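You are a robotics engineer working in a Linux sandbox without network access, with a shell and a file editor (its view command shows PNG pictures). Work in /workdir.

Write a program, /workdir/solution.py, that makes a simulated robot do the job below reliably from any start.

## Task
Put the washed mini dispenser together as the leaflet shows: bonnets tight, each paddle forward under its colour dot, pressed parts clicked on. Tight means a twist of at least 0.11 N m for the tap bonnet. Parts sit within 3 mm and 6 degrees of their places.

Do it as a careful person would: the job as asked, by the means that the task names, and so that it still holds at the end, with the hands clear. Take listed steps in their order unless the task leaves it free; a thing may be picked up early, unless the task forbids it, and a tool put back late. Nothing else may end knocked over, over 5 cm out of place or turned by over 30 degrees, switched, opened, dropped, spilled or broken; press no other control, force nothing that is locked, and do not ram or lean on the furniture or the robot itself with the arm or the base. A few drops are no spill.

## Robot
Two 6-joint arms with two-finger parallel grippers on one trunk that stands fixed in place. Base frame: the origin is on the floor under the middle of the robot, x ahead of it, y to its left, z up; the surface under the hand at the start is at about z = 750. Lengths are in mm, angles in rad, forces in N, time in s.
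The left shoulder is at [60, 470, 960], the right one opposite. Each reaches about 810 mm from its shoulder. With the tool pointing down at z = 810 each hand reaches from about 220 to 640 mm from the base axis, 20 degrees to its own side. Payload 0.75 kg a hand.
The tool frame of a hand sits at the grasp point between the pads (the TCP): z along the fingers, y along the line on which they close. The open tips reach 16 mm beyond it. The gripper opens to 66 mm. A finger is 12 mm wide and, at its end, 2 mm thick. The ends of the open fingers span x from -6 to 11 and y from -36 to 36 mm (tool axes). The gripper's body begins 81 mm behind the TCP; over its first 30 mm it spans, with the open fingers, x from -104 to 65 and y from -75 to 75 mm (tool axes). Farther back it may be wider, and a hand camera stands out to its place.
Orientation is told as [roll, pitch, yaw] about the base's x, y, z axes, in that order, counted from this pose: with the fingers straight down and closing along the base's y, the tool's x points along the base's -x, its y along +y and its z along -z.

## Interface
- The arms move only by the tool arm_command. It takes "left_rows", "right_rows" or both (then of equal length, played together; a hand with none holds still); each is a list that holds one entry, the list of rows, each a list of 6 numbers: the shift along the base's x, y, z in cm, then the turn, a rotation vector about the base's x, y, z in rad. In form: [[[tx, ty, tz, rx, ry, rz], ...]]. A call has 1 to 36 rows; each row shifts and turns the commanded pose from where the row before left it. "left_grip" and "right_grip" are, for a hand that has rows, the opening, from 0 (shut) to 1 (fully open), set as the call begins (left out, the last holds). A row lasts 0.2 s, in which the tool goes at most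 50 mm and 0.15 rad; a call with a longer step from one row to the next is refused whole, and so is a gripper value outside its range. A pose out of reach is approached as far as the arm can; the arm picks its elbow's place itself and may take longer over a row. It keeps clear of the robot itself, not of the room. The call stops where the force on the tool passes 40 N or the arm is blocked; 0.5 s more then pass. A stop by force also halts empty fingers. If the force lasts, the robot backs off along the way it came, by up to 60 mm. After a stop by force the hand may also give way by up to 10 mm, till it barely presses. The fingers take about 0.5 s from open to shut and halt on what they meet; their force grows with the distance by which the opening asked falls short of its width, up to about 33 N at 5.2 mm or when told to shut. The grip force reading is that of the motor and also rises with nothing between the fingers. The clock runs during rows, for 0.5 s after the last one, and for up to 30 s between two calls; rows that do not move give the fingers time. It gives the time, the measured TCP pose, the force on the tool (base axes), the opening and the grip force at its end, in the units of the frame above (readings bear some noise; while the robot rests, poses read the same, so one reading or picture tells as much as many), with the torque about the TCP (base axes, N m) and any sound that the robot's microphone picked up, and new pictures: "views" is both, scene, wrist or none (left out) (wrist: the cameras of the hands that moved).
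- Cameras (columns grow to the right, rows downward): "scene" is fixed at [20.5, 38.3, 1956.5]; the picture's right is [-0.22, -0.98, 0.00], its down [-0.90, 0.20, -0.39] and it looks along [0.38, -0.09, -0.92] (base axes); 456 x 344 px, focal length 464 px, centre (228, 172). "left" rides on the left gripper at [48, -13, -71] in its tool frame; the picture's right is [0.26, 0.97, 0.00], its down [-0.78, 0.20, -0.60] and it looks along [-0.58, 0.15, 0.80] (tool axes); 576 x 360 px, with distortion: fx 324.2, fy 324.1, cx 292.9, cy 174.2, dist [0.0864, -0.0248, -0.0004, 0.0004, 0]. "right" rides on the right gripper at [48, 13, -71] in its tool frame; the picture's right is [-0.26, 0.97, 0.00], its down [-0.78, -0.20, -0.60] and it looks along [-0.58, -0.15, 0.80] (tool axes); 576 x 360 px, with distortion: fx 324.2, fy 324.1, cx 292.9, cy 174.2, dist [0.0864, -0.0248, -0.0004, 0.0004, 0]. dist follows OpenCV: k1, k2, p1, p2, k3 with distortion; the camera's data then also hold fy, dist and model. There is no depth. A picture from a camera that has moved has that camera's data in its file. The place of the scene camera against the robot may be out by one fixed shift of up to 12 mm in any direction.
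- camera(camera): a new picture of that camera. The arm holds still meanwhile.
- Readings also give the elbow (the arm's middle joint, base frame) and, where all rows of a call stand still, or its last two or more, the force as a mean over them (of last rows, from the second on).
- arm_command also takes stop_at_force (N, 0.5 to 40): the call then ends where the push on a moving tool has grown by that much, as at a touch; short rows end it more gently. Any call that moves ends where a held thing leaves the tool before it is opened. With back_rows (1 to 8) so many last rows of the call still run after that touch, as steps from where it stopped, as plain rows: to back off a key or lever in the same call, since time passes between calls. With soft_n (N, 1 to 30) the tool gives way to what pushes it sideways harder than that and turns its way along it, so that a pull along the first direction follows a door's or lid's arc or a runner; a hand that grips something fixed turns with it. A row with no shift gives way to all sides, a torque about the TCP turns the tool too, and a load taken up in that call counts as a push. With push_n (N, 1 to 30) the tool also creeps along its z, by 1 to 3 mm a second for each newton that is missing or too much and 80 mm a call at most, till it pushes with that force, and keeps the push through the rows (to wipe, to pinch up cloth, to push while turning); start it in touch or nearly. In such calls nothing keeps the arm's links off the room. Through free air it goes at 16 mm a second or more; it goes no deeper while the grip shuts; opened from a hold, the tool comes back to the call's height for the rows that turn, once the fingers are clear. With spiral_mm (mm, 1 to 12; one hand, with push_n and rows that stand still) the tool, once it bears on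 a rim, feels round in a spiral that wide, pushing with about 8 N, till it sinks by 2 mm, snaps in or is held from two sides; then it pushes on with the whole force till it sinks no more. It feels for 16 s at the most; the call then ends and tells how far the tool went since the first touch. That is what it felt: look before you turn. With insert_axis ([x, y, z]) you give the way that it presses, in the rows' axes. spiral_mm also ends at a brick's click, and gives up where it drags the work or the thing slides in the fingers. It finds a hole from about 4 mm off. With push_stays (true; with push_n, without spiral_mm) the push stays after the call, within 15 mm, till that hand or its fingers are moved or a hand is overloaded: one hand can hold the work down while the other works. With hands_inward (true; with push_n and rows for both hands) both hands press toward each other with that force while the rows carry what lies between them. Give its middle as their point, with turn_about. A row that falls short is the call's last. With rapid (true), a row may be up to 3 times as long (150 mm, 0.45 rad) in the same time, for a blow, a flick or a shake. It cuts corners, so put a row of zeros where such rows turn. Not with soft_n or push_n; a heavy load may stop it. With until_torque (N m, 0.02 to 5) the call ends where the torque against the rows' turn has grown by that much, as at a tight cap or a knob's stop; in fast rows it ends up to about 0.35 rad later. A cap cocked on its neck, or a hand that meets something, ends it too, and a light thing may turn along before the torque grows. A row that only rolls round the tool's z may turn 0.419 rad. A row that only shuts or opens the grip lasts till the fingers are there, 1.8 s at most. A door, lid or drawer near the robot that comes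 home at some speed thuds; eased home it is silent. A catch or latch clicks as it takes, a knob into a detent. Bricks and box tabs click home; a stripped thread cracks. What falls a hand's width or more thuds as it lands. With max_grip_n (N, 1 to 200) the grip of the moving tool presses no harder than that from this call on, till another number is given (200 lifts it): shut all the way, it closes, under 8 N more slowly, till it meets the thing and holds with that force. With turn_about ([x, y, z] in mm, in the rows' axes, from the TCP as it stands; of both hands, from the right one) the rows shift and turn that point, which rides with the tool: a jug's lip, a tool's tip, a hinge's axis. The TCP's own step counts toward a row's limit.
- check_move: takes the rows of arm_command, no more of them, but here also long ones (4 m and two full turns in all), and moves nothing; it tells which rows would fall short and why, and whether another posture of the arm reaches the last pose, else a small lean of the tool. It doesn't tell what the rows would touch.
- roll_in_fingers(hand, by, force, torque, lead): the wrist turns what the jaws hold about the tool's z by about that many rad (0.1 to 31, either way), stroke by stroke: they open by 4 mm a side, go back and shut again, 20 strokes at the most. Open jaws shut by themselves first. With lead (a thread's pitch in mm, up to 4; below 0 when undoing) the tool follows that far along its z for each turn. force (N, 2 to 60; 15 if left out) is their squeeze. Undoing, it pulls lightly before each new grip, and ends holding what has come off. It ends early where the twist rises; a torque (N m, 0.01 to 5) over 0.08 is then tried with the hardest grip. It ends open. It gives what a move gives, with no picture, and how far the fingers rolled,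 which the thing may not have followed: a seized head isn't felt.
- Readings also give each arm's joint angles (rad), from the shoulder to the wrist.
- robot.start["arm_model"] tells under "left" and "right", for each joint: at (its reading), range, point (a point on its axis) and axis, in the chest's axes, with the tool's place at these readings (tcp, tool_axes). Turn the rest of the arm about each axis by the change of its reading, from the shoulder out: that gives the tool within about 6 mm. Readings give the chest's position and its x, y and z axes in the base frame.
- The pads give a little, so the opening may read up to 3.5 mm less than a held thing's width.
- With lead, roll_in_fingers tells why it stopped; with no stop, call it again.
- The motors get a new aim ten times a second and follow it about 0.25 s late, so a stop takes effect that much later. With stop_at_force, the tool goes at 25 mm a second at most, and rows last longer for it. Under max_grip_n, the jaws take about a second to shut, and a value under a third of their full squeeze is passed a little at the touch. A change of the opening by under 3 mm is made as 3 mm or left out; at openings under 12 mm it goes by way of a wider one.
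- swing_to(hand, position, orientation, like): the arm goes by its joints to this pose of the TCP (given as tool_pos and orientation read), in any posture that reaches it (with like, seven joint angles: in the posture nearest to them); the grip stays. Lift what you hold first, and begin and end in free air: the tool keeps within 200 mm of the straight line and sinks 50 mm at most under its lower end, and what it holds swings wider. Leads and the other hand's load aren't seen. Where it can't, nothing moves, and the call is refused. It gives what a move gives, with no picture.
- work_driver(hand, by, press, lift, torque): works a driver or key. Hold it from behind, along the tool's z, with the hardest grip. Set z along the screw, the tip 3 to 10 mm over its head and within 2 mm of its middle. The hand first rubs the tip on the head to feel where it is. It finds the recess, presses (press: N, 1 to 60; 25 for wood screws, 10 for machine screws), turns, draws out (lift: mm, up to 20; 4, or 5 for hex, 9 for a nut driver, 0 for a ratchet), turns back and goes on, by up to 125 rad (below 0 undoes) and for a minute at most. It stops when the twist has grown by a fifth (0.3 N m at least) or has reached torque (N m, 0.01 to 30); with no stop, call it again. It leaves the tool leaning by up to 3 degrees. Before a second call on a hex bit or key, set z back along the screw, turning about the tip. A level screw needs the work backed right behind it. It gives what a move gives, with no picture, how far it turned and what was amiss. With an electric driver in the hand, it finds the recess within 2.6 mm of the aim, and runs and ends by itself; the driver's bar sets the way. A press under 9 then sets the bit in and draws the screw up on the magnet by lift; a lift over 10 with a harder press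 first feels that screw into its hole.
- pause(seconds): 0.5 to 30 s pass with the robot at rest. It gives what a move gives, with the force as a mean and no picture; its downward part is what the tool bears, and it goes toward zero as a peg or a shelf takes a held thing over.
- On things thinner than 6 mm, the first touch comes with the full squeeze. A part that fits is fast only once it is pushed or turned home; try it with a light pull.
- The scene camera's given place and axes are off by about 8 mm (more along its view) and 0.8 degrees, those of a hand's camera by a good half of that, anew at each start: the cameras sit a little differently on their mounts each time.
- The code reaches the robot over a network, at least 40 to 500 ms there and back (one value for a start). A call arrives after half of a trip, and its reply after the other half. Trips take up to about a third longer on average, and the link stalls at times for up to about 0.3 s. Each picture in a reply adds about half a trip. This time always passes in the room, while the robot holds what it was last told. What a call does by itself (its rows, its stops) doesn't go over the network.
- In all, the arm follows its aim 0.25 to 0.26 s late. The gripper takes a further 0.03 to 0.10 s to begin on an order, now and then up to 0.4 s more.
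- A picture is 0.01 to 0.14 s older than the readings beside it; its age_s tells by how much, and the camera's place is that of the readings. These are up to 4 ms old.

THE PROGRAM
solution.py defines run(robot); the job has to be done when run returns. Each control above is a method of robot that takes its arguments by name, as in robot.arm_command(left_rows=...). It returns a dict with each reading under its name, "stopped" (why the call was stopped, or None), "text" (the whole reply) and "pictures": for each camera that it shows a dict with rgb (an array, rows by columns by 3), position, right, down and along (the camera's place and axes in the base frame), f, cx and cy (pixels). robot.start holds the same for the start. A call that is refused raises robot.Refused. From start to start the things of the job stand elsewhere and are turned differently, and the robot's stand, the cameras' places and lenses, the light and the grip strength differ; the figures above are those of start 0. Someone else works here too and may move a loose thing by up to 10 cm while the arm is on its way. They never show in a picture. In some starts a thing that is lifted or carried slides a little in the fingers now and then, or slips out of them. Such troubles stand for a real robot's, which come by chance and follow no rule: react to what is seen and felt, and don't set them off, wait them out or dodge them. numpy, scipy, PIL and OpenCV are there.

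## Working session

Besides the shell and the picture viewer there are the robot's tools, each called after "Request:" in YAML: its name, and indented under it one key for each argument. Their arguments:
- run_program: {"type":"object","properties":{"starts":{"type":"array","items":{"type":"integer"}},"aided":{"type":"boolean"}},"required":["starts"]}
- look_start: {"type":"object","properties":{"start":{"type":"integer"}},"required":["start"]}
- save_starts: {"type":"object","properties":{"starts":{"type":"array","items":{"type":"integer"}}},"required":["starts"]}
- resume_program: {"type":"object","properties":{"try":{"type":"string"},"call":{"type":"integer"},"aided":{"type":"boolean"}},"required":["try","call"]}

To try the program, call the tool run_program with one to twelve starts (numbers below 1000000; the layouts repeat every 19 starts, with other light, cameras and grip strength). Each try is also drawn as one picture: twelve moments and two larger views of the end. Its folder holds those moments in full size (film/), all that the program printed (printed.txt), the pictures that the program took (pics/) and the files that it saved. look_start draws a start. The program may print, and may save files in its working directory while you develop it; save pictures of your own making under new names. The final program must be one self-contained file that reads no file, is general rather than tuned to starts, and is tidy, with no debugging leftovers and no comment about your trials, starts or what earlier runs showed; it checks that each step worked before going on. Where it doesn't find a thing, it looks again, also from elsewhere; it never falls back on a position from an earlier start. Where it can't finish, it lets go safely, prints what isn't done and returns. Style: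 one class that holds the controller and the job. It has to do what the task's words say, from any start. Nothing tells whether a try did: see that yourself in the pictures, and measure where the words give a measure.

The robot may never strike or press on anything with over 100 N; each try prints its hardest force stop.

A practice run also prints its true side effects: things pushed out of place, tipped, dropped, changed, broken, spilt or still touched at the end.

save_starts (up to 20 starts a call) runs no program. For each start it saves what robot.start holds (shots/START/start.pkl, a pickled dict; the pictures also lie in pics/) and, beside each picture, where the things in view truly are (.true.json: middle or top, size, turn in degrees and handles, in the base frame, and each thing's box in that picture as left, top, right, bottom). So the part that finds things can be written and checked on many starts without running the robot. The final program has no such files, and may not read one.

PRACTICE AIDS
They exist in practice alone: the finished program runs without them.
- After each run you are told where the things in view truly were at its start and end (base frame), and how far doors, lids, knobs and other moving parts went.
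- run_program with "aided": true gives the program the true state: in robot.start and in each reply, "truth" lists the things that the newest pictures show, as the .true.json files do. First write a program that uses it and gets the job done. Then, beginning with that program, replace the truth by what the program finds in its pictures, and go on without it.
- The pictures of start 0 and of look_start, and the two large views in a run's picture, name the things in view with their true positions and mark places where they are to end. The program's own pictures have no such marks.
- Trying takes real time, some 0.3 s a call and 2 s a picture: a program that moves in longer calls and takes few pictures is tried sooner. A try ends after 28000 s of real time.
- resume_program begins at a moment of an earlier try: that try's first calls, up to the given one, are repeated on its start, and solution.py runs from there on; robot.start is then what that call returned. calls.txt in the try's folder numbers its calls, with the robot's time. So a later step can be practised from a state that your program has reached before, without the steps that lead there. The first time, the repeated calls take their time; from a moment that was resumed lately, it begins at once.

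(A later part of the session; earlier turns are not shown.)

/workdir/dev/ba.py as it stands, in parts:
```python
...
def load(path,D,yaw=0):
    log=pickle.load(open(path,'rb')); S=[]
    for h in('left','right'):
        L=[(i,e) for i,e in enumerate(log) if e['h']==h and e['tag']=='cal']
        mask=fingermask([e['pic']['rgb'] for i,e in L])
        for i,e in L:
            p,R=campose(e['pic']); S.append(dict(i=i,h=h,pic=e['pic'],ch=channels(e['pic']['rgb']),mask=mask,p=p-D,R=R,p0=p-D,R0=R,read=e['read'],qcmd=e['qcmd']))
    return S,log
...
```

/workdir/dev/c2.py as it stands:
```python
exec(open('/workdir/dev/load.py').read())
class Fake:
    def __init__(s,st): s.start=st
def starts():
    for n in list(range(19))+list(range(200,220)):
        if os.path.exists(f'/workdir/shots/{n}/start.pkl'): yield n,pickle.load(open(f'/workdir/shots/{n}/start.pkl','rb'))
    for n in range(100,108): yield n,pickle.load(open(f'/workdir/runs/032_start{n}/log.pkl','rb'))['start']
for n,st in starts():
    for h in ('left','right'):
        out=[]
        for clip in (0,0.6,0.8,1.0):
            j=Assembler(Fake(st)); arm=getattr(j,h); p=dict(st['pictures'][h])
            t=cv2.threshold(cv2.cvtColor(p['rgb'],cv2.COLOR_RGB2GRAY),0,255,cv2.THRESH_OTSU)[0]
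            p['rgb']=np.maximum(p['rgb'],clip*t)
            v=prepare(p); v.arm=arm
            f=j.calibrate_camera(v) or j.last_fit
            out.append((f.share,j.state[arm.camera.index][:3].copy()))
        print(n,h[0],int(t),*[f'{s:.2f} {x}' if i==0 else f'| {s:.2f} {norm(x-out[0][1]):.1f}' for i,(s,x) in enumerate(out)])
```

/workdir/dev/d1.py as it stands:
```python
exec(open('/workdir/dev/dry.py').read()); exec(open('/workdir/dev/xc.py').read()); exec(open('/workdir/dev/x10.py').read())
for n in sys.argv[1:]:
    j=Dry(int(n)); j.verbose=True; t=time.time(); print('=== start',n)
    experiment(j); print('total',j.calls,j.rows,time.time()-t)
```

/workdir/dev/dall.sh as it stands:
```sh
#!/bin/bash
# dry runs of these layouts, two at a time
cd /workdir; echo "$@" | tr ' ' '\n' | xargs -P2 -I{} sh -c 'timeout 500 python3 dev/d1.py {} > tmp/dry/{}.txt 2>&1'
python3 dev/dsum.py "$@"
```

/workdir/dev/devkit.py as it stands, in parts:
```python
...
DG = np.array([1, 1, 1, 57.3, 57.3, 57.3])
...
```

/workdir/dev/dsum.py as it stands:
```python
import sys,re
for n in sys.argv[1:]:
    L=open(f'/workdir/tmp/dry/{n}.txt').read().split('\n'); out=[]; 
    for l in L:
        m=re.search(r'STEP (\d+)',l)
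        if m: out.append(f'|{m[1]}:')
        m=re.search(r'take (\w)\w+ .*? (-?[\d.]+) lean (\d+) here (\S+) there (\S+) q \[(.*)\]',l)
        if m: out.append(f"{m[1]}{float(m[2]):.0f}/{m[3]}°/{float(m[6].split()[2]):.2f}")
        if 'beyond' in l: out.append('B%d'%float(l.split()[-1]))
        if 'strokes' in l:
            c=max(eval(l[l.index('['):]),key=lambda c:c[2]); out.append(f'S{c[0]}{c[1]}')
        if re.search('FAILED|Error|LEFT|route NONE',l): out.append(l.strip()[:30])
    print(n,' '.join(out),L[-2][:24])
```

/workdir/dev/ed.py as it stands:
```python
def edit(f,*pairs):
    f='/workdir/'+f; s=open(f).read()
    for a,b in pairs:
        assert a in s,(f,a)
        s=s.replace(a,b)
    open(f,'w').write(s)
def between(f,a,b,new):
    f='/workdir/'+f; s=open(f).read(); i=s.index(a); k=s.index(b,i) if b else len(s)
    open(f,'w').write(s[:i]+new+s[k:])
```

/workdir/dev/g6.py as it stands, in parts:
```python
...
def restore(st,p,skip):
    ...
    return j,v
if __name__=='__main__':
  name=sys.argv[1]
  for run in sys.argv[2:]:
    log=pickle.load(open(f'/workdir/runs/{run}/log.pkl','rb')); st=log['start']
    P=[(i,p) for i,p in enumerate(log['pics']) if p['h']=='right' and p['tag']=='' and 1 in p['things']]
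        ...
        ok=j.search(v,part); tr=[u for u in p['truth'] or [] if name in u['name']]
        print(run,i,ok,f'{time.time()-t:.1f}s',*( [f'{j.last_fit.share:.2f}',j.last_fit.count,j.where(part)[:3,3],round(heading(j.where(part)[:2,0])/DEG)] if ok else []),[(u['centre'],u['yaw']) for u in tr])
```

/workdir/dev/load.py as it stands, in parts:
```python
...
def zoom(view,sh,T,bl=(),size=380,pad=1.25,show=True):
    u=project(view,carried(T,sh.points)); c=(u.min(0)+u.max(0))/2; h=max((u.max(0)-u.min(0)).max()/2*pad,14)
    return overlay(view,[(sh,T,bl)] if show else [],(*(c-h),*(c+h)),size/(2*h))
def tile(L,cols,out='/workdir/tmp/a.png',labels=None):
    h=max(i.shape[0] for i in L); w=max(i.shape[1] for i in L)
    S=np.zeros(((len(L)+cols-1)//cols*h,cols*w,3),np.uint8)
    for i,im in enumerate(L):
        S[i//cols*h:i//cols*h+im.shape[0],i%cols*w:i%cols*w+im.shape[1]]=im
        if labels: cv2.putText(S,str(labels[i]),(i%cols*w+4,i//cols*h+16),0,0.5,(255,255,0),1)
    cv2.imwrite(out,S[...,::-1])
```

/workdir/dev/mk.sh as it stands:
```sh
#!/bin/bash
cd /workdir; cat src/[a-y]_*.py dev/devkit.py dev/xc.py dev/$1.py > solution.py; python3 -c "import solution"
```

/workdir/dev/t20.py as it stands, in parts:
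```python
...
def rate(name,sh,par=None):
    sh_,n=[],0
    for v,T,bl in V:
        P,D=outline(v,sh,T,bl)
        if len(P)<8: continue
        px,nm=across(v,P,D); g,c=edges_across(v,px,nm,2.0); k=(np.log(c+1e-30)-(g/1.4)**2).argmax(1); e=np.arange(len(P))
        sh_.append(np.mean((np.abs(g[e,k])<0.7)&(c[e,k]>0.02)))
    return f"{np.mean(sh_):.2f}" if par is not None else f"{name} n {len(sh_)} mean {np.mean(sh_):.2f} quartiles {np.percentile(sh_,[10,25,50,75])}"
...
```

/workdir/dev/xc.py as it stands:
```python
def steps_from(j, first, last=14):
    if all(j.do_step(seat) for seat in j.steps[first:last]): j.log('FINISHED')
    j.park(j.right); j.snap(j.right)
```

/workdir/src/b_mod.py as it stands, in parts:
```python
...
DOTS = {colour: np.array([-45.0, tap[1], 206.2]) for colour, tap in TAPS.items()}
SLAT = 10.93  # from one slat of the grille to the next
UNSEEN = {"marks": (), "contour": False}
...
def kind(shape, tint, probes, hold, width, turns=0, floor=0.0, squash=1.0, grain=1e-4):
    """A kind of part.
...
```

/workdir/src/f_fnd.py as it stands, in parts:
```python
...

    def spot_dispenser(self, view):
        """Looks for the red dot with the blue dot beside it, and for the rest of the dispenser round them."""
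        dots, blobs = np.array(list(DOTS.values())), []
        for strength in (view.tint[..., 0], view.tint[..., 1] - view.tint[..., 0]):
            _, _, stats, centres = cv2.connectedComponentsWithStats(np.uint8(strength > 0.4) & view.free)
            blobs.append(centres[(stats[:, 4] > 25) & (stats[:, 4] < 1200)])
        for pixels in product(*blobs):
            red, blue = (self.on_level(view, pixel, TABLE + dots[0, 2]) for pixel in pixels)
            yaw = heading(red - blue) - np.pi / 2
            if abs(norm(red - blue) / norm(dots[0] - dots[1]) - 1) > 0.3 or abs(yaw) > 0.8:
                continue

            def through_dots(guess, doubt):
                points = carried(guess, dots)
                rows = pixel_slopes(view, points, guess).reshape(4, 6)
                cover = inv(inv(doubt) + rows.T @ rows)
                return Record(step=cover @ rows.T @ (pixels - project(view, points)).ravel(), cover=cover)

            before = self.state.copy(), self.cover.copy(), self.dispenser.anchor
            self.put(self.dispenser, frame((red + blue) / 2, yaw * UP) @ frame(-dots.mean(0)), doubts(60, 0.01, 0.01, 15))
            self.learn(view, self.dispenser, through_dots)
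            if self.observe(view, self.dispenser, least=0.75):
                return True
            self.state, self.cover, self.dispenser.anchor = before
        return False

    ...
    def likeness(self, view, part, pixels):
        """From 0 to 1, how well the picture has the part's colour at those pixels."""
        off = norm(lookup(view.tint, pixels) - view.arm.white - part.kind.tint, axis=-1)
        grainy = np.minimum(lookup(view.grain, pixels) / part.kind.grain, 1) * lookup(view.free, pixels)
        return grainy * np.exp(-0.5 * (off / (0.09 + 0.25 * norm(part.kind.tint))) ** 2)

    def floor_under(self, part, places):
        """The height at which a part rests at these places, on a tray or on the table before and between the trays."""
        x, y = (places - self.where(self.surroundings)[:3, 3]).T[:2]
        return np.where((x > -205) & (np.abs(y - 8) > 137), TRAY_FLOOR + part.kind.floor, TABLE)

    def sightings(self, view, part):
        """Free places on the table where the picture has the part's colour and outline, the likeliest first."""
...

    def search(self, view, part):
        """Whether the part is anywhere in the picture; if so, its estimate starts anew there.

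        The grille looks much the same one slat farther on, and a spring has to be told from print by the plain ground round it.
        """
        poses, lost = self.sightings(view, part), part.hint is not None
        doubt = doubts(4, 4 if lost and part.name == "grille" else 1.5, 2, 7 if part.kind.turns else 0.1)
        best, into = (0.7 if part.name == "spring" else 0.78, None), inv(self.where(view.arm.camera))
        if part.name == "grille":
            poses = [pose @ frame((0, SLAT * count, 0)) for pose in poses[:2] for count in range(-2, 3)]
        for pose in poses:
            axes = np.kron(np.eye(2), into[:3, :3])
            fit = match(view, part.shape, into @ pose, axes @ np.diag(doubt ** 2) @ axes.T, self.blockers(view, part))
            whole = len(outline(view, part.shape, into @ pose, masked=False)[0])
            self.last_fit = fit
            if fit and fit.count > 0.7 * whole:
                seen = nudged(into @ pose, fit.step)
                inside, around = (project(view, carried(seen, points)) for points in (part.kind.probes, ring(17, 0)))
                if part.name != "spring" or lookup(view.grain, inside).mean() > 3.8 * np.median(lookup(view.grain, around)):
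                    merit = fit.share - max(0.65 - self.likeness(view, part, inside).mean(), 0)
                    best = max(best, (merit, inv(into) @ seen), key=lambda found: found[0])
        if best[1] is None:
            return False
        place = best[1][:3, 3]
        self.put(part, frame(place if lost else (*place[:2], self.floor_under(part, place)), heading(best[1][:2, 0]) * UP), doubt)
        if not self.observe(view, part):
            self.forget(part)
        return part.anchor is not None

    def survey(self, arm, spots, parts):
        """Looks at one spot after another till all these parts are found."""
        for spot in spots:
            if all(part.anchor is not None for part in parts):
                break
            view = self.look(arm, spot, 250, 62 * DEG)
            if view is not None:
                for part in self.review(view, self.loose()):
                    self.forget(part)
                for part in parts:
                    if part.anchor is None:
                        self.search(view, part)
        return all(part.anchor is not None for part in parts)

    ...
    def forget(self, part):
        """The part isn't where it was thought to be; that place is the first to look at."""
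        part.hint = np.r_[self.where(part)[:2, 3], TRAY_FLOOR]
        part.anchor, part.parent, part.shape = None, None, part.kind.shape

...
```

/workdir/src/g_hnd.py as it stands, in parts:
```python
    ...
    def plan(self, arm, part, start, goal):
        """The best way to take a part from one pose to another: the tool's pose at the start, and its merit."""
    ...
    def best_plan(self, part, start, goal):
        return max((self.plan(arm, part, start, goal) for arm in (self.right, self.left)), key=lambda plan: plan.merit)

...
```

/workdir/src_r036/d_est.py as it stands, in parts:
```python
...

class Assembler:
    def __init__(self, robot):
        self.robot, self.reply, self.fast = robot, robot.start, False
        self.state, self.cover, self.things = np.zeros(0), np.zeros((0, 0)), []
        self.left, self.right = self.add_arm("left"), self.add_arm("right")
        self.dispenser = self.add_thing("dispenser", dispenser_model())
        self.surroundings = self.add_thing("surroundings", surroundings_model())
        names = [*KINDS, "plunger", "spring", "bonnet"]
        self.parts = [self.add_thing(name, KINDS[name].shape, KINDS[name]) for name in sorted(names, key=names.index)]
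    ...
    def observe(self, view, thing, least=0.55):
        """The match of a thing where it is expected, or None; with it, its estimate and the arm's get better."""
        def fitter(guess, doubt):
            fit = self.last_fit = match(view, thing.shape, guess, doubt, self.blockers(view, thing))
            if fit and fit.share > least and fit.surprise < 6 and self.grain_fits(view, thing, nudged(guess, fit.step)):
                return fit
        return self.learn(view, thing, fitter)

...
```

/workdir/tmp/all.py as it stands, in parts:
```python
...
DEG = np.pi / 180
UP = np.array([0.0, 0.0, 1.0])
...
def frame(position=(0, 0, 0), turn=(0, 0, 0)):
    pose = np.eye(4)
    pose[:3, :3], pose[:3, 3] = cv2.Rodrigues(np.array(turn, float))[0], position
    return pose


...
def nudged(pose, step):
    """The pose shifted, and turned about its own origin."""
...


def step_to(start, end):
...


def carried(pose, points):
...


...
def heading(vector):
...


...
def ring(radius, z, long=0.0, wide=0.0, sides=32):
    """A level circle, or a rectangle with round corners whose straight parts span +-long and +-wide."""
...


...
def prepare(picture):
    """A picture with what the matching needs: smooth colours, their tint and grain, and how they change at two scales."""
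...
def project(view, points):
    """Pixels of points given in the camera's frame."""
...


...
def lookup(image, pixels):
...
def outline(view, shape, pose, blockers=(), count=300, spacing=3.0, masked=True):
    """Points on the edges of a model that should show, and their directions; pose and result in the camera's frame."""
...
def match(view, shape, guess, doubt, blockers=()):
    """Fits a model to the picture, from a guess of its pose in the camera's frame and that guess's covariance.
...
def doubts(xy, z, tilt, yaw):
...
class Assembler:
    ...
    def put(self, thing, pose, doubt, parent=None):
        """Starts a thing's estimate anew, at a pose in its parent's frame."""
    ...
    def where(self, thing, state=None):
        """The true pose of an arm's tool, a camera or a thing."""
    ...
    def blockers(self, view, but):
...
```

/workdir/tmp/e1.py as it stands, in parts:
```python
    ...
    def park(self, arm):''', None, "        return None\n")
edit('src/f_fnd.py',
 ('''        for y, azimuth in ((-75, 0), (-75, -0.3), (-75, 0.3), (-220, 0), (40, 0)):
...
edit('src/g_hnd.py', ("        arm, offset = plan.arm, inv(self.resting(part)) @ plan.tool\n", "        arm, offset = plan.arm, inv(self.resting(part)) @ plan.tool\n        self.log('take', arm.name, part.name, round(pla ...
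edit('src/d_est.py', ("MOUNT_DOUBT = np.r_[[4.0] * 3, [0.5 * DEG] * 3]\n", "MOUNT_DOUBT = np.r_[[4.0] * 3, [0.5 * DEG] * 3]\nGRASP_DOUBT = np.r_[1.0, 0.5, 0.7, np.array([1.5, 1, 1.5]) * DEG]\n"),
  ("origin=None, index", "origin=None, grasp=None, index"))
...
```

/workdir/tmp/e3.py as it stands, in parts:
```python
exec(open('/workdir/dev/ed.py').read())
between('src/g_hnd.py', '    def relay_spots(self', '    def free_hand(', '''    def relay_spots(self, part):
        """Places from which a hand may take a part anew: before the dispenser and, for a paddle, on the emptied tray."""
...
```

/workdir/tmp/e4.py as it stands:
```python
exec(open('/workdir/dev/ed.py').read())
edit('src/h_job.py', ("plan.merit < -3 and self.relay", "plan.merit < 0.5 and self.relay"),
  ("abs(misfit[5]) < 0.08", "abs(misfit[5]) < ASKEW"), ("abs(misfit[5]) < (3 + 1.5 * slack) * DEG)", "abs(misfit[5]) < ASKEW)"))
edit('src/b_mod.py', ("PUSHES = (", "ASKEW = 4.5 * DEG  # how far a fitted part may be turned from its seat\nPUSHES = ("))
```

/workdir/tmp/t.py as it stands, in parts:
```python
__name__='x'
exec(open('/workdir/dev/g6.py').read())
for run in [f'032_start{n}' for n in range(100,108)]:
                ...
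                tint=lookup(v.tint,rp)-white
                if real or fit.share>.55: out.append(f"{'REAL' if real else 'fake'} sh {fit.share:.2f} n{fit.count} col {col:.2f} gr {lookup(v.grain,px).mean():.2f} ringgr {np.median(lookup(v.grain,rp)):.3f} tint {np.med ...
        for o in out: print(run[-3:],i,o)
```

```bash
cd /workdir && cat > dev/g7.py <<'E'
# g7.py name RUN a:b : search for a lost part in logged pictures
exec(open('/workdir/dev/g6.py').read().split("if __name__")[0])
name,run=sys.argv[1:3]; a,b=map(int,sys.argv[3].split(':'))
log=pickle.load(open(f'/workdir/runs/{run}/log.pkl','rb')); st=log['start']
for i in range(a,b):
    p=log['pics'][i]
    W=[q for q in log['pics'] if q['h']==p['h'] and q['tag']=='' and any(f[0]=='dispenser' for f in q['fits'])][1:4]
    vs=[prepare(q['pic']) for q in W]; white=np.mean([np.median(v.tint[v.smooth[..., 1] > np.median(v.smooth[..., 1])],axis=0) for v in vs],0)
    j,v=restore(st,p,[name]); j.put(j.surroundings,p['things'][1],doubts(.1,.1,.1,.1)); v.arm.white=white; part=[q for q in j.parts if q.name==name][0]; part.hint=np.zeros(3); t=time.time(); j.last_fit=None
    ok=j.search(v,part); tr=[u for u in p['truth'] or [] if name in u['name']]
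    print(run,i,ok,f'{time.time()-t:.1f}s',*( [f'{j.last_fit.share:.2f}',j.last_fit.count,j.where(part)[:3,3],round(heading(j.where(part)[:2,0])/DEG)] if ok else [j.last_fit and round(j.last_fit.share,2)]),[(u['centre'],u['yaw']) for u in tr])
E
python3 dev/g7.py grille 036_start148 68:73; dev/dall.sh 5 9 10 11 15 16
```

```text
036_start148 68 False 1.9s 0.64 [([270.0, -163.0, 761.0], 35.0)]
036_start148 69 False 1.9s 0.65 [([270.0, -163.0, 761.0], 35.0)]
036_start148 70 False 1.7s 0.58 [([270.0, -163.0, 761.0], 35.0)]
036_start148 71 False 1.6s 0.7 [([270.0, -163.0, 761.0], 35.0)]
036_start148 72 False 0.7s 0.24 [([270.0, -163.0, 761.0], 35.0)]
5 B-91 |0: l6/15°/1.21 r7/8°/1.01 |1: r6/25°/1.39 |2: l4/8°/1.03 r6/15°/1.10 |3: l5/8°/1.03 r5/25°/1.15 |4: r6/0°/1.88 |5: r6/0°/2.02 r-2/28°/2.06 |6: r7/0°/1.31 |7: r8/0°/1.61 |8: r5/15°/1.62 |9: r6/0°/1.62 |10: r5/0°/1.33 Sr11 |11: r6/0°/1.63 Sr11 |12: r5/0°/1.30 |13: r5/0°/1.60 total 505 4648 54.528307
9 B-60 |0: l7/0°/1.13 r5/21°/1.16 |1: l7/0°/1.14 r5/21°/1.11 |2: l6/0°/1.09 r5/21°/1.06 |3: l7/0°/1.09 r5/25°/1.08 |4: r6/0°/1.61 |5: r-0/8°/1.34 r2/28°/1.77 |6: r6/0°/0.93 |7: r8/0°/1.42 |8: r5/15°/1.34 |9: r7/0°/1.43 |10: r5/15°/1.34 Sr11 |11: r6/0°/1.44 Sr11 |12: r4/0°/0.91 |13: r6/0°/1.40 total 523 4921 61.631003
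10 B5 |0: l1/25°/0.78 |1: l0/28°/0.83 |2: l2/38°/1.11 |3: l6/0°/1.10 r3/38°/1.01 |4: r6/0°/1.20 |5: r7/0°/1.26 r3/28°/1.40 |6: r5/25°/1.13 |7: r7/8°/1.19 |8: r4/25°/1.15 |9: r7/0°/1.00 |10: r4/25°/1.16 Sl11 |11: r6/0°/1.01 Sr11 |12: r1/8°/0.88 l3/8°/1.00 |13: r4/0°/0.96 total 496 4864 53.228760
11 B-65 |0: l7/0°/1.15 r6/15°/1.02 |1: l7/0°/1.16 r5/21°/1.14 |2: l5/0°/1.11 r4/31°/1.34 |3: l6/0°/1.11 r4/31°/1.27 |4: r6/0°/1.63 |5: r-1/8°/1.35 r2/28°/1.78 |6: r6/0°/0.96 |7: r8/0°/1.44 |8: r6/0°/0.98 |9: r5/0°/1.45 |10: r5/15°/1.37 Sr11 |11: r6/0°/1.46 Sr11 |12: r4/0°/0.94 |13: r5/0°/1.43 total 528 4968 63.714922
15 B-98 |0: l6/15°/1.18 r7/8°/1.06 |1: r6/25°/1.43 |2: l4/15°/1.20 r6/15°/1.15 |3: l5/8°/0.99 r5/21°/1.10 |4: r6/0°/1.90 |5: r6/0°/2.02 r-2/28°/2.08 |6: r7/0°/1.34 |7: r8/0°/1.64 |8: r5/0°/1.36 |9: r8/0°/1.66 |10: r5/15°/1.65 Sr11 |11: r6/0°/1.66 Sr11 |12: r5/0°/1.33 |13: r6/0°/1.63 total 508 4679 53.387918
16 B-31 |0: l6/0°/1.16 r5/25°/1.06 |1: l6/0°/1.15 r4/25°/1.01 |2: l1/38°/0.89 |3: l5/0°/1.09 r4/31°/1.09 |4: r6/0°/1.40 |5: r5/0°/1.55 r2/28°/1.56 |6: r5/15°/1.08 |7: r8/0°/1.22 |8: r5/15°/1.10 |9: r7/0°/1.24 |10: r5/15°/1.11 Sr10 |11: r7/0°/1.25 Sr11 |12: r-1/8°/0.87 l4/8°/0.89 |13: r5/0°/1.21 total 529 5063 65.762999
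```

```bash
cd /workdir && cat > dev/g8.py <<'E'
exec(open('/workdir/dev/g6.py').read().split("if __name__")[0])
name,run=sys.argv[1:3]
log=pickle.load(open(f'/workdir/runs/{run}/log.pkl','rb')); st=log['start']; L=[]
for i in map(int,sys.argv[3].split(',')):
    p=log['pics'][i]
    W=[q for q in log['pics'] if q['h']==p['h'] and q['tag']=='' and any(f[0]=='dispenser' for f in q['fits'])][1:4]
    vs=[prepare(q['pic']) for q in W]; white=np.mean([np.median(v.tint[v.smooth[..., 1] > np.median(v.smooth[..., 1])],axis=0) for v in vs],0)
    j,v=restore(st,p,[name]); j.put(j.surroundings,p['things'][1],doubts(.1,.1,.1,.1)); v.arm.white=white; part=[q for q in j.parts if q.name==name][0]; part.hint=np.zeros(3)
    poses=j.sightings(v,part); into=inv(j.where(v.arm.camera)); doubt=doubts(4,4,2,7); R=[]
    print([(q[:3,3].round(),round(heading(q[:2,0])/DEG)) for q in poses])
    for pose in [pose @ frame((0, SLAT * count, 0)) for pose in poses[:2] for count in range(-2, 3)]:
        axes = np.kron(np.eye(2), into[:3, :3])
        fit = match(v, part.shape, into @ pose, axes @ np.diag(doubt ** 2) @ axes.T, j.blockers(v, part))
        if fit:
            T=nudged(into@pose,fit.step); W=inv(into)@T; R.append((fit.share,T))
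            print('  ',f'{fit.share:.2f}',fit.count,len(outline(v,part.shape,into@pose,masked=False)[0]),W[:3,3].round(1),round(heading(W[:2,0])/DEG),round(np.degrees(np.arccos(W[2,2])),1), j.likeness(v,part,project(v,carried(T,part.kind.probes))).mean().round(2))
    L.append(zoom(v,part.shape,max(R,key=lambda r:r[0])[1],size=600,pad=1.1))
tile(L,3)
E
python3 dev/g8.py grille 036_start148 68,69,71
```

```text
[(array([ 274., -145.,  750.]), 126), (array([ 259., -155.,  750.]), 126), (array([ 284., -140.,  750.]), 126), (array([ 249., -165.,  750.]), 126)]
   0.59 402 519 [ 294.7 -132.1  745.6] 125 1.0 0.94
   0.59 451 524 [ 282.7 -140.9  750.4] 125 0.6 0.96
   0.60 494 521 [ 274.8 -146.8  753.7] 126 0.8 0.98
   0.61 519 524 [ 265.2 -153.6  752.7] 125 3.4 0.97
   0.70 525 523 [ 261.3 -156.3  753.1] 125 3.5 0.96
   0.58 486 523 [ 276.6 -149.9  754.3] 125 0.4 0.95
   0.60 518 523 [ 265.6 -153.2  751.7] 125 3.5 0.98
   0.71 522 523 [ 261.3 -156.2  753. ] 125 3.6 0.96
   0.61 517 524 [ 252.4 -162.7  752.6] 125 3.3 0.97
   0.64 493 532 [ 246.7 -166.7  751.1] 126 1.1 0.97
[(array([ 262., -153.,  750.]), 126), (array([ 272., -148.,  750.]), 126), (array([ 282., -143.,  750.]), 126), (array([ 242., -168.,  750.]), 126)]
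   0.61 409 512 [ 279.7 -142.4  752.8] 126 1.7 0.79
   0.57 442 510 [ 270. -147.  746.] 126 2.7 0.75
   0.68 451 513 [ 262.1 -154.7  751.8] 125 3.8 0.78
   0.65 476 518 [ 253.3 -160.9  751.1] 125 3.9 0.77
   0.62 481 514 [ 245.9 -171.4  752.3] 125 3.2 0.76
   0.63 366 518 [ 288.6 -136.4  753.8] 126 1.6 0.77
   0.60 415 514 [ 279.8 -142.4  752.7] 126 1.8 0.79
   0.64 437 519 [ 271.1 -149.   753.3] 125 3.4 0.74
   0.68 459 517 [ 262.1 -154.7  751.8] 125 3.4 0.78
   0.65 475 511 [ 253.2 -161.   751.2] 125 3.9 0.77
[(array([ 286., -136.,  750.]), 126), (array([ 276., -141.,  750.]), 126), (array([ 296., -131.,  750.]), 117), (array([ 301., -121.,  750.]), 126)]
   0.64 373 525 [ 301.4 -124.4  742.7] 126 2.8 0.92
   0.65 418 519 [ 291.9 -131.7  743.7] 126 2.6 0.96
   0.66 442 521 [ 282.7 -138.4  743.8] 126 2.7 0.96
   0.66 445 533 [ 282.6 -138.6  744.1] 126 2.7 0.96
   0.59 442 530 [ 273.6 -145.1  743.7] 126 2.1 0.95
   0.65 419 523 [ 291.9 -131.6  743.6] 126 2.6 0.96
   0.66 443 516 [ 282.7 -138.4  743.7] 126 2.7 0.96
   0.67 445 530 [ 282.6 -138.6  744.1] 126 2.7 0.96
   0.61 437 533 [ 273.6 -145.1  743.9] 126 2.6 0.95
   0.70 418 534 [ 260.7 -155.6  753.2] 125 3.4 0.77
```

View /workdir/tmp/a.png

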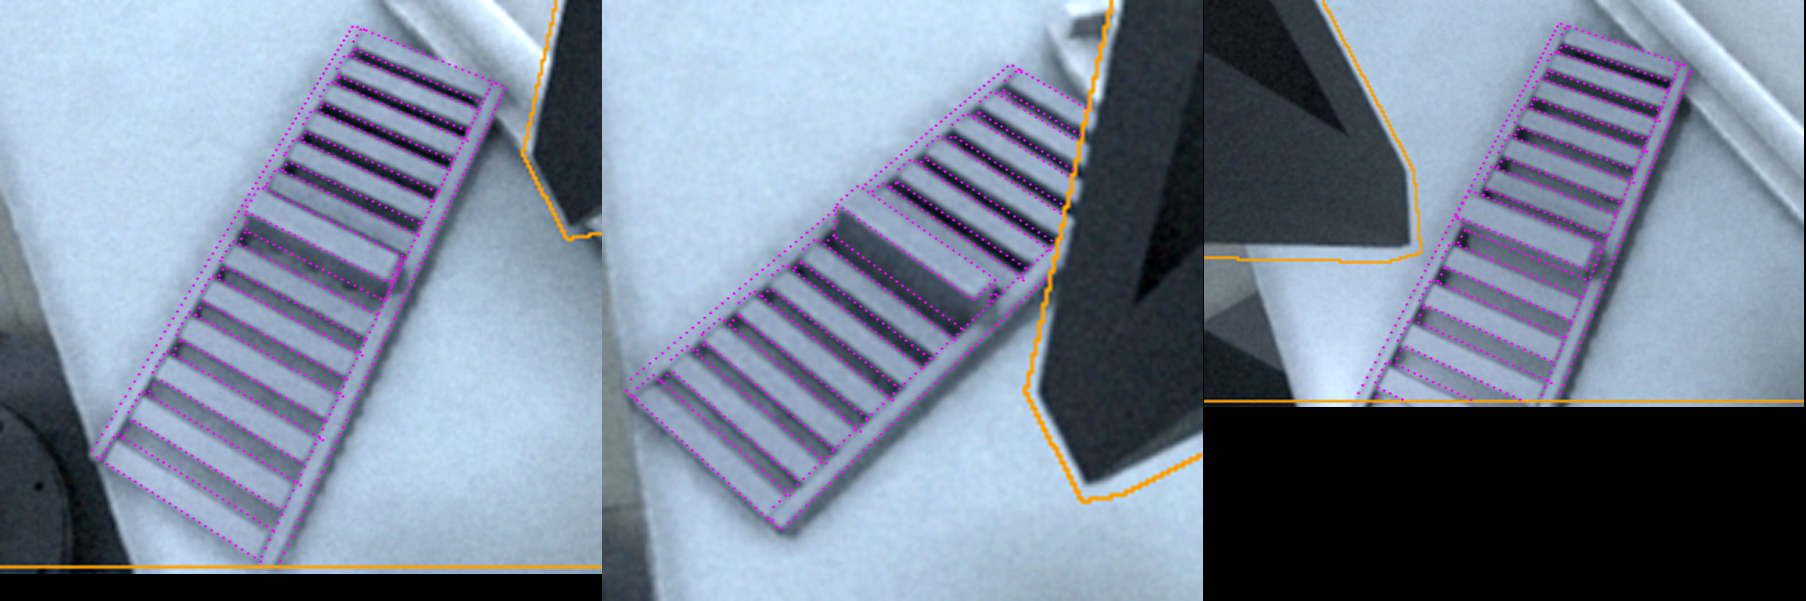

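```bash
cd /workdir && python3 - <<'E'
exec(open('/workdir/dev/ed.py').read())
between('src/f_fnd.py','    def search(self, view, part):','    def survey(self','''    def rate(self, view, part, pose, doubt):
        """The pose near this one in which a loose part fits the picture best, with its merit.

        A spring has to be told from print by the plain ground round it.
        """
        into = inv(self.where(view.arm.camera))
        axes = np.kron(np.eye(2), into[:3, :3])
        fit = match(view, part.shape, into @ pose, axes @ np.diag(doubt ** 2) @ axes.T, self.blockers(view, part))
        self.last_fit = fit
        if fit and fit.count > 0.7 * len(outline(view, part.shape, into @ pose, masked=False)[0]):
            seen = nudged(into @ pose, fit.step)
            inside, around = (project(view, carried(seen, points)) for points in (part.kind.probes, ring(17, 0)))
            if part.name != "spring" or lookup(view.grain, inside).mean() > 3.8 * np.median(lookup(view.grain, around)):
                return Record(merit=fit.share - max(0.65 - self.likeness(view, part, inside).mean(), 0), pose=inv(into) @ seen)
        return Record(merit=0, pose=pose)

    def search(self, view, part):
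        """Whether the part is anywhere in the picture; if so, its estimate starts anew there.

        The grille looks much the same one slat or one rail farther on, and its size tells how high it has fallen.
        """
        poses, grille, lost = self.sightings(view, part), part.name == "grille", part.hint is not None
        doubt = doubts(4, 4 if grille and lost else 1.5, 2, 7 if part.kind.turns else 0.1)
        if grille:
            poses = [pose @ frame((0, SLAT * count, 0)) for pose in poses[:2] for count in range(-2, 3)]
        best = best_of(self.rate(view, part, pose, doubt) for pose in poses)
        if grille and best.merit > 0.55:
            doubt = doubts(1.2, 1.5, 1, 1)
            best = best_of(self.rate(view, part, best.pose @ frame((RAIL * x, SLAT * y, 0)), doubt)
                           for x, y in product((-1, 0, 1), repeat=2))
        if best.merit < (0.7 if part.name == "spring" else 0.78):
            return False
        place = best.pose[:3, 3]
        level = frame((*place[:2], self.floor_under(part, place)), heading(best.pose[:2, 0]) * UP)
        self.put(part, best.pose if lost else level, doubt)
        if not self.observe(view, part):
            self.forget(part)
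        return part.anchor is not None

''')
edit('src/b_mod.py',('''SLAT = 10.93  # from one slat of the grille to the next''','''SLAT, RAIL = 10.93, 3.7  # from one slat of the grille to the next, and the width of the rails that join them'''))
edit('src/d_est.py',('''class Assembler:''','''def best_of(choices):
    return max(choices, key=lambda choice: choice.merit, default=Record(merit=-np.inf))


class Assembler:'''))
edit('src/g_hnd.py',('''        return max((self.plan(arm, part, start, goal) for arm in (self.right, self.left)), key=lambda plan: plan.merit)''',
'''        return best_of(self.plan(arm, part, start, goal) for arm in (self.right, self.left))'''))
E
python3 dev/g7.py grille 036_start148 68:73; python3 dev/g6.py grille $(ls runs | grep '^036_') | grep -v 'False.*\[\]'
```

```text
036_start148 68 False 3.1s 0.66 [([270.0, -163.0, 761.0], 35.0)]
036_start148 69 False 3.0s 0.59 [([270.0, -163.0, 761.0], 35.0)]
036_start148 70 False 2.6s 0.55 [([270.0, -163.0, 761.0], 35.0)]
036_start148 71 False 2.5s 0.61 [([270.0, -163.0, 761.0], 35.0)]
036_start148 72 False 0.6s 0.24 [([270.0, -163.0, 761.0], 35.0)]
036_start133 11 True 2.4s 0.92 498 [ 482.45 -397.62  762.99] -1 [([477.0, -385.0, 769.0], -90.0)]
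036_start133 12 True 2.0s 0.93 391 [ 481.81 -398.04  762.96] -1 [([477.0, -385.0, 769.0], -90.0)]
036_start133 13 True 2.5s 0.85 471 [ 481.92 -397.95  762.08] -1 [([477.0, -385.0, 769.0], -90.0)]
036_start133 14 False 1.5s [([477.0, -385.0, 769.0], -90.0)]
036_start136 11 True 2.5s 0.84 440 [ 430.19 -283.5   762.71] 1 [([427.0, -285.0, 769.0], -90.0)]
036_start136 12 True 2.2s 0.83 391 [ 429.56 -283.42  763.3 ] 1 [([427.0, -285.0, 769.0], -90.0)]
036_start136 13 True 2.8s 0.76 504 [ 430.66 -282.66  761.15] 1 [([427.0, -285.0, 769.0], -90.0)]
036_start136 14 False 1.3s [([427.0, -285.0, 769.0], -90.0)]
036_start137 11 True 2.4s 0.92 521 [ 534.18 -426.38  763.35] 2 [([537.0, -421.0, 769.0], -88.0)]
036_start137 12 True 2.2s 0.87 391 [ 533.56 -426.35  762.79] 2 [([537.0, -421.0, 769.0], -88.0)]
036_start137 13 True 2.4s 0.78 407 [ 533.2  -426.45  762.86] 2 [([537.0, -421.0, 769.0], -88.0)]
036_start137 14 False 2.2s [([537.0, -421.0, 769.0], -88.0)]
036_start140 11 True 2.8s 0.86 511 [ 428.06 -333.77  762.41] -2 [([434.0, -338.0, 769.0], -93.0)]
036_start140 12 True 2.2s 0.89 382 [ 427.64 -333.65  762.87] 178 [([434.0, -338.0, 769.0], -93.0)]
036_start140 13 True 2.9s 0.83 496 [ 428.94 -333.02  760.82] -2 [([434.0, -338.0, 769.0], -93.0)]
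036_start140 14 False 1.6s [([434.0, -338.0, 769.0], -93.0)]
036_start141 12 True 3.0s 0.87 506 [ 518.21 -287.31  761.49] 0 [([527.0, -285.0, 769.0], -90.0)]
036_start141 13 False 1.5s [([527.0, -285.0, 769.0], -90.0)]
036_start141 14 True 2.8s 0.79 498 [ 517.13 -287.66  761.82] 0 [([527.0, -285.0, 769.0], -90.0)]
036_start141 27 False 1.1s [([527.0, -285.0, 769.0], -90.0)]
036_start141 28 False 0.7s [([527.0, -285.0, 769.0], -90.0)]
036_start141 29 False 1.1s [([527.0, -285.0, 769.0], -90.0)]
036_start141 30 False 1.0s [([527.0, -285.0, 769.0], -90.0)]
036_start142 11 True 2.3s 0.93 497 [ 433.99 -372.71  761.69] 3 [([439.0, -371.0, 769.0], -88.0)]
036_start142 12 False 1.3s [([439.0, -371.0, 769.0], -88.0)]
036_start142 13 True 2.5s 0.77 461 [ 433.17 -372.55  761.8 ] 3 [([439.0, -371.0, 769.0], -88.0)]
036_start142 14 False 1.3s [([439.0, -371.0, 769.0], -88.0)]
036_start143 11 True 2.6s 0.83 502 [ 428.23 -280.15  762.05] 2 [([427.0, -283.0, 769.0], -89.0)]
036_start143 12 False 1.4s [([427.0, -283.0, 769.0], -89.0)]
036_start143 13 True 2.8s 0.78 500 [ 429.24 -279.52  760.83] 2 [([427.0, -283.0, 769.0], -89.0)]
036_start144 11 True 2.6s 0.89 519 [ 437.32 -378.79  762.2 ] -2 [([437.0, -377.0, 769.0], -92.0)]
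036_start144 12 False 2.2s [([437.0, -377.0, 769.0], -92.0)]
036_start144 13 True 2.6s 0.80 481 [ 436.77 -378.79  761.65] -2 [([437.0, -377.0, 769.0], -92.0)]
036_start144 14 False 2.5s [([437.0, -377.0, 769.0], -92.0)]
036_start147 11 True 2.7s 0.88 533 [ 542.03 -383.19  762.9 ] -4 [([538.0, -374.0, 769.0], -93.0)]
036_start147 12 True 2.1s 0.87 354 [ 542.52 -383.11  762.27] -3 [([538.0, -374.0, 769.0], -93.0)]
036_start148 11 True 2.3s 0.92 528 [ 428.28 -444.71  763.44] -2 [([436.0, -453.0, 769.0], -93.0)]
036_start148 12 False 1.8s [([436.0, -453.0, 769.0], -93.0)]
036_start148 13 True 2.5s 0.80 432 [ 427.47 -444.74  762.9 ] -2 [([436.0, -453.0, 769.0], -93.0)]
036_start148 14 False 1.3s [([436.0, -453.0, 769.0], -93.0)]
036_start149 12 True 2.7s 0.86 520 [ 423.14 -332.3   762.42] -2 [([432.0, -327.0, 769.0], -91.0)]
036_start149 13 False 2.3s [([432.0, -327.0, 769.0], -91.0)]
036_start149 14 True 2.8s 0.80 499 [ 423.99 -331.57  760.9 ] -1 [([432.0, -327.0, 769.0], -91.0)]
036_start151 11 True 2.2s 0.94 468 [ 485.7  -362.03  762.17] 4 [([473.0, -348.0, 769.0], -85.0)]
036_start151 12 True 1.9s 0.91 393 [ 485.54 -361.91  762.53] 3 [([473.0, -348.0, 769.0], -85.0)]
036_start151 13 True 2.7s 0.81 508 [ 485.   -362.24  762.32] 3 [([473.0, -348.0, 769.0], -85.0)]
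```

```bash
cd /workdir && cat >> dev/g8.py <<'E'
    T=max(R,key=lambda r:r[0])[1]; W=inv(into)@T; R=[]
    for x in np.arange(-5,5.1,1):
        r=j.rate(v,part,W@frame((x,0,0)),doubts(.5,1,1,.5)); R.append((r.merit,r.pose)); print(x,round(r.merit,2),step_to(W,r.pose)*DG)
    L[-1]=zoom(v,part.shape,into@max(R,key=lambda r:r[0])[1],size=900,pad=1.0)
tile(L,3)
E
sed -i '0,/^tile(L,3)$/{/^tile(L,3)$/d}' dev/g8.py; python3 dev/g8.py grille 036_start148 68,69 | grep -v '^   '
```

```text
[(array([ 274., -145.,  750.]), 126), (array([ 259., -155.,  750.]), 126), (array([ 284., -140.,  750.]), 126), (array([ 249., -165.,  750.]), 126)]
-5.0 0.66 [ 2.36 -3.31  0.14  0.04 -0.39 -0.02]
-4.0 0.68 [ 2.02 -2.91  0.18  0.34 -0.2  -0.25]
-3.0 0.68 [ 1.86 -2.64  0.05  0.36 -0.16 -0.24]
-2.0 0.65 [ 1.7  -2.31 -0.25  0.35 -0.38 -0.3 ]
-1.0 0.73 [ 0.1  -0.16  0.07  0.15 -0.35 -0.05]
0.0 0.75 [ 0.01  0.02 -0.13  0.24 -0.38 -0.04]
1.0 0.74 [-0.08  0.22 -0.3   0.35 -0.45 -0.06]
2.0 0.68 [-0.29  0.65 -0.53  0.35 -0.65 -0.05]
3.0 0.63 [-2.11  2.92 -0.14  0.18 -0.45 -0.06]
4.0 0.64 [-2.28  3.23 -0.26  0.31 -0.49  0.09]
5.0 0.63 [-2.5   3.57 -0.4   0.33 -0.44  0.24]
[(array([ 262., -153.,  750.]), 126), (array([ 272., -148.,  750.]), 126), (array([ 282., -143.,  750.]), 126), (array([ 242., -168.,  750.]), 126)]
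-5.0 0.68 [ 2.47 -3.77  0.51 -0.01 -0.48 -0.2 ]
-4.0 0.68 [ 2.16 -3.21  0.38  0.44 -0.37  0.19]
-3.0 0.68 [ 1.99 -2.69  0.09  0.47 -0.45  0.26]
-2.0 0.67 [ 0.41 -1.01  0.64 -0.16 -0.58 -0.02]
-1.0 0.7 [ 0.25 -0.53  0.36  0.16 -0.6   0.07]
0.0 0.71 [ 0.08  0.01  0.09  0.13 -0.69 -0.02]
1.0 0.68 [-0.06  0.51 -0.18  0.21 -0.71  0.04]
2.0 0.64 [-0.36  1.12 -0.4   0.44 -0.71  0.39]
3.0 0.64 [-2.01  2.78  0.19 -0.07 -0.65  0.03]
4.0 0.66 [-2.22  3.29  0.    0.18 -0.56  0.12]
5.0 0.65 [-2.43  3.82 -0.2   0.48 -0.57  0.22]
```

View /workdir/tmp/a.png

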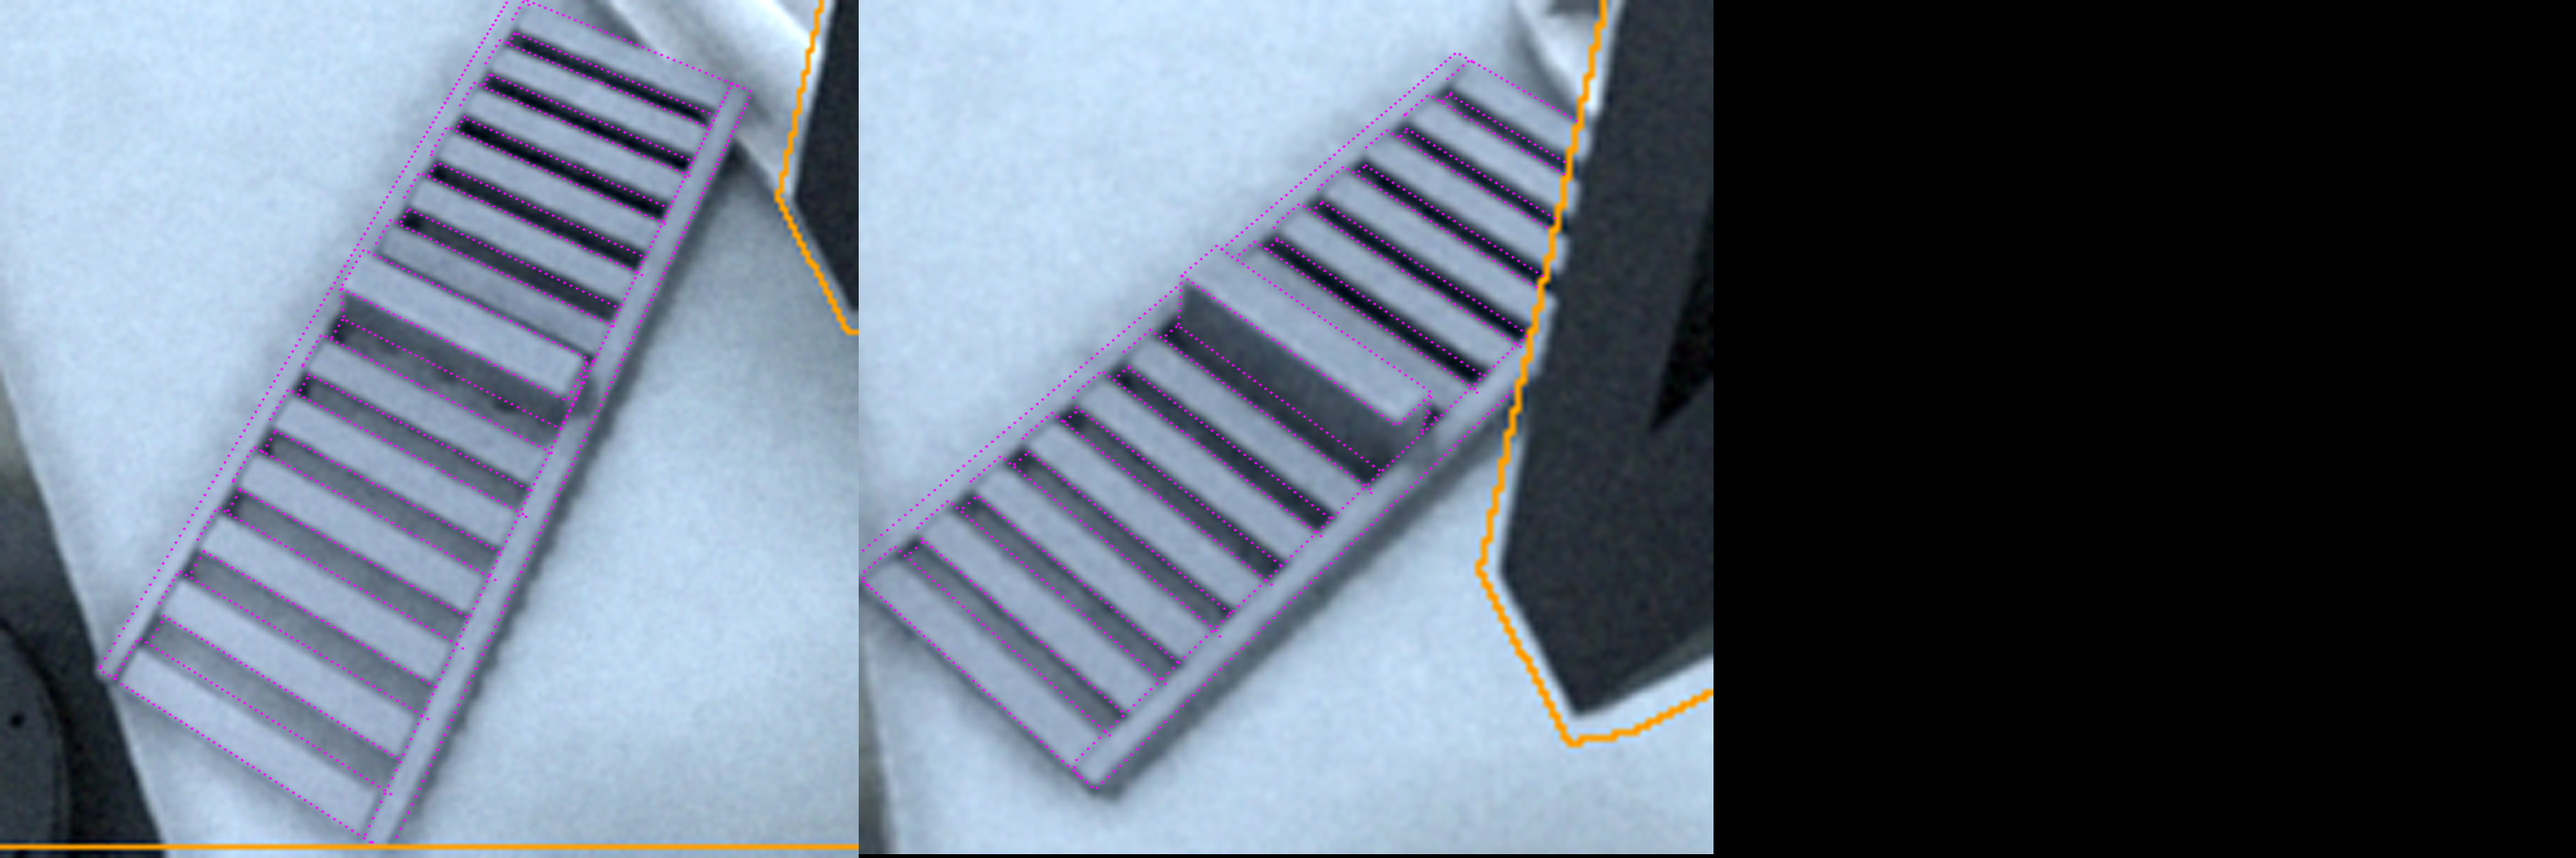

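```bash
cd /workdir && python3 - <<'E'
exec(open('/workdir/dev/ed.py').read())
edit('src/f_fnd.py',
('''        if grille and best.merit > 0.55:
            doubt = doubts(1.2, 1.5, 1, 1)
            best = best_of(self.rate(view, part, best.pose @ frame((RAIL * x, SLAT * y, 0)), doubt)
                           for x, y in product((-1, 0, 1), repeat=2))
        if best.merit < (0.7 if part.name == "spring" else 0.78):
''','''        if best.merit < (0.7 if part.name == "spring" or (grille and lost) else 0.78):
'''),
('one slat or one rail farther on','one slat farther on'))
edit('src/b_mod.py',('''SLAT, RAIL = 10.93, 3.7  # from one slat of the grille to the next, and the width of the rails that join them''','''SLAT = 10.93  # from one slat of the grille to the next'''))
E
python3 dev/g7.py grille 036_start148 68:73; grep -n 'self\.log(\|self\.state_of(\|self\.checkpoint(\|self\.tag\|\.log\b\|log=None\|last_fit' src/*.py | wc -l; awk 'length>130' src/*.py | grep -v 'self.log\|state_of' | wc -l;  awk 'length>120' src/*.py | grep -v 'self.log\|state_of' | wc -l
```

```text
036_start148 68 True 2.3s 0.76 532 [ 261.4  -156.04  752.44] 125 [([270.0, -163.0, 761.0], 35.0)]
036_start148 69 False 2.1s 0.65 [([270.0, -163.0, 761.0], 35.0)]
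036_start148 70 False 1.9s 0.58 [([270.0, -163.0, 761.0], 35.0)]
036_start148 71 False 1.8s 0.7 [([270.0, -163.0, 761.0], 35.0)]
036_start148 72 False 0.7s 0.24 [([270.0, -163.0, 761.0], 35.0)]
32
13
63
```

```bash
cd /workdir && dev/dall.sh 6 2 && dev/mk.sh x10 && rm -rf src_r037 && cp -r src src_r037 && df -h /workdir | tail -1
```

```text
6 B81 |0: l4/25°/1.55 r3/25°/0.78 |1: l6/0°/1.25 r2/28°/0.84 |2: l6/0°/1.10 r4/38°/1.11 |3: l5/8°/1.17 r3/38°/1.00 |4: r-2/15°/1.25 r2/0°/0.90 |5: r5/8°/0.89 r3/28°/1.21 |6: r4/34°/1.10 |7: r6/15°/1.05 |8: r4/34°/1.11 |9: r6/15°/1.07 |10: r4/34°/1.12 Sr9 |11: r6/15°/1.08 Sr12 |12: r1/8°/0.96 r-4/31°/0.81 |13: r2/8°/0.75 total 586 5765 70.245678
2 B13 |0: l-2/25°/0.68 |1: l-1/28°/0.75 |2: l2/38°/1.04 |3: l6/0°/1.10 r3/38°/1.01 |4: r6/0°/1.03 |5: r5/0°/1.02 r3/28°/1.23 |6: r4/28°/1.07 |7: r6/8°/1.09 |8: r4/28°/1.09 |9: r6/8°/1.11 |10: r4/28°/1.10 Sl11 |11: r6/8°/1.12 Sr11 |12: r5/0°/1.32 l6/8°/1.12 |13: r3/0°/0.83 total 495 4899 58.428224
/dev/vda        252G  7.3G   74G   9% /
```

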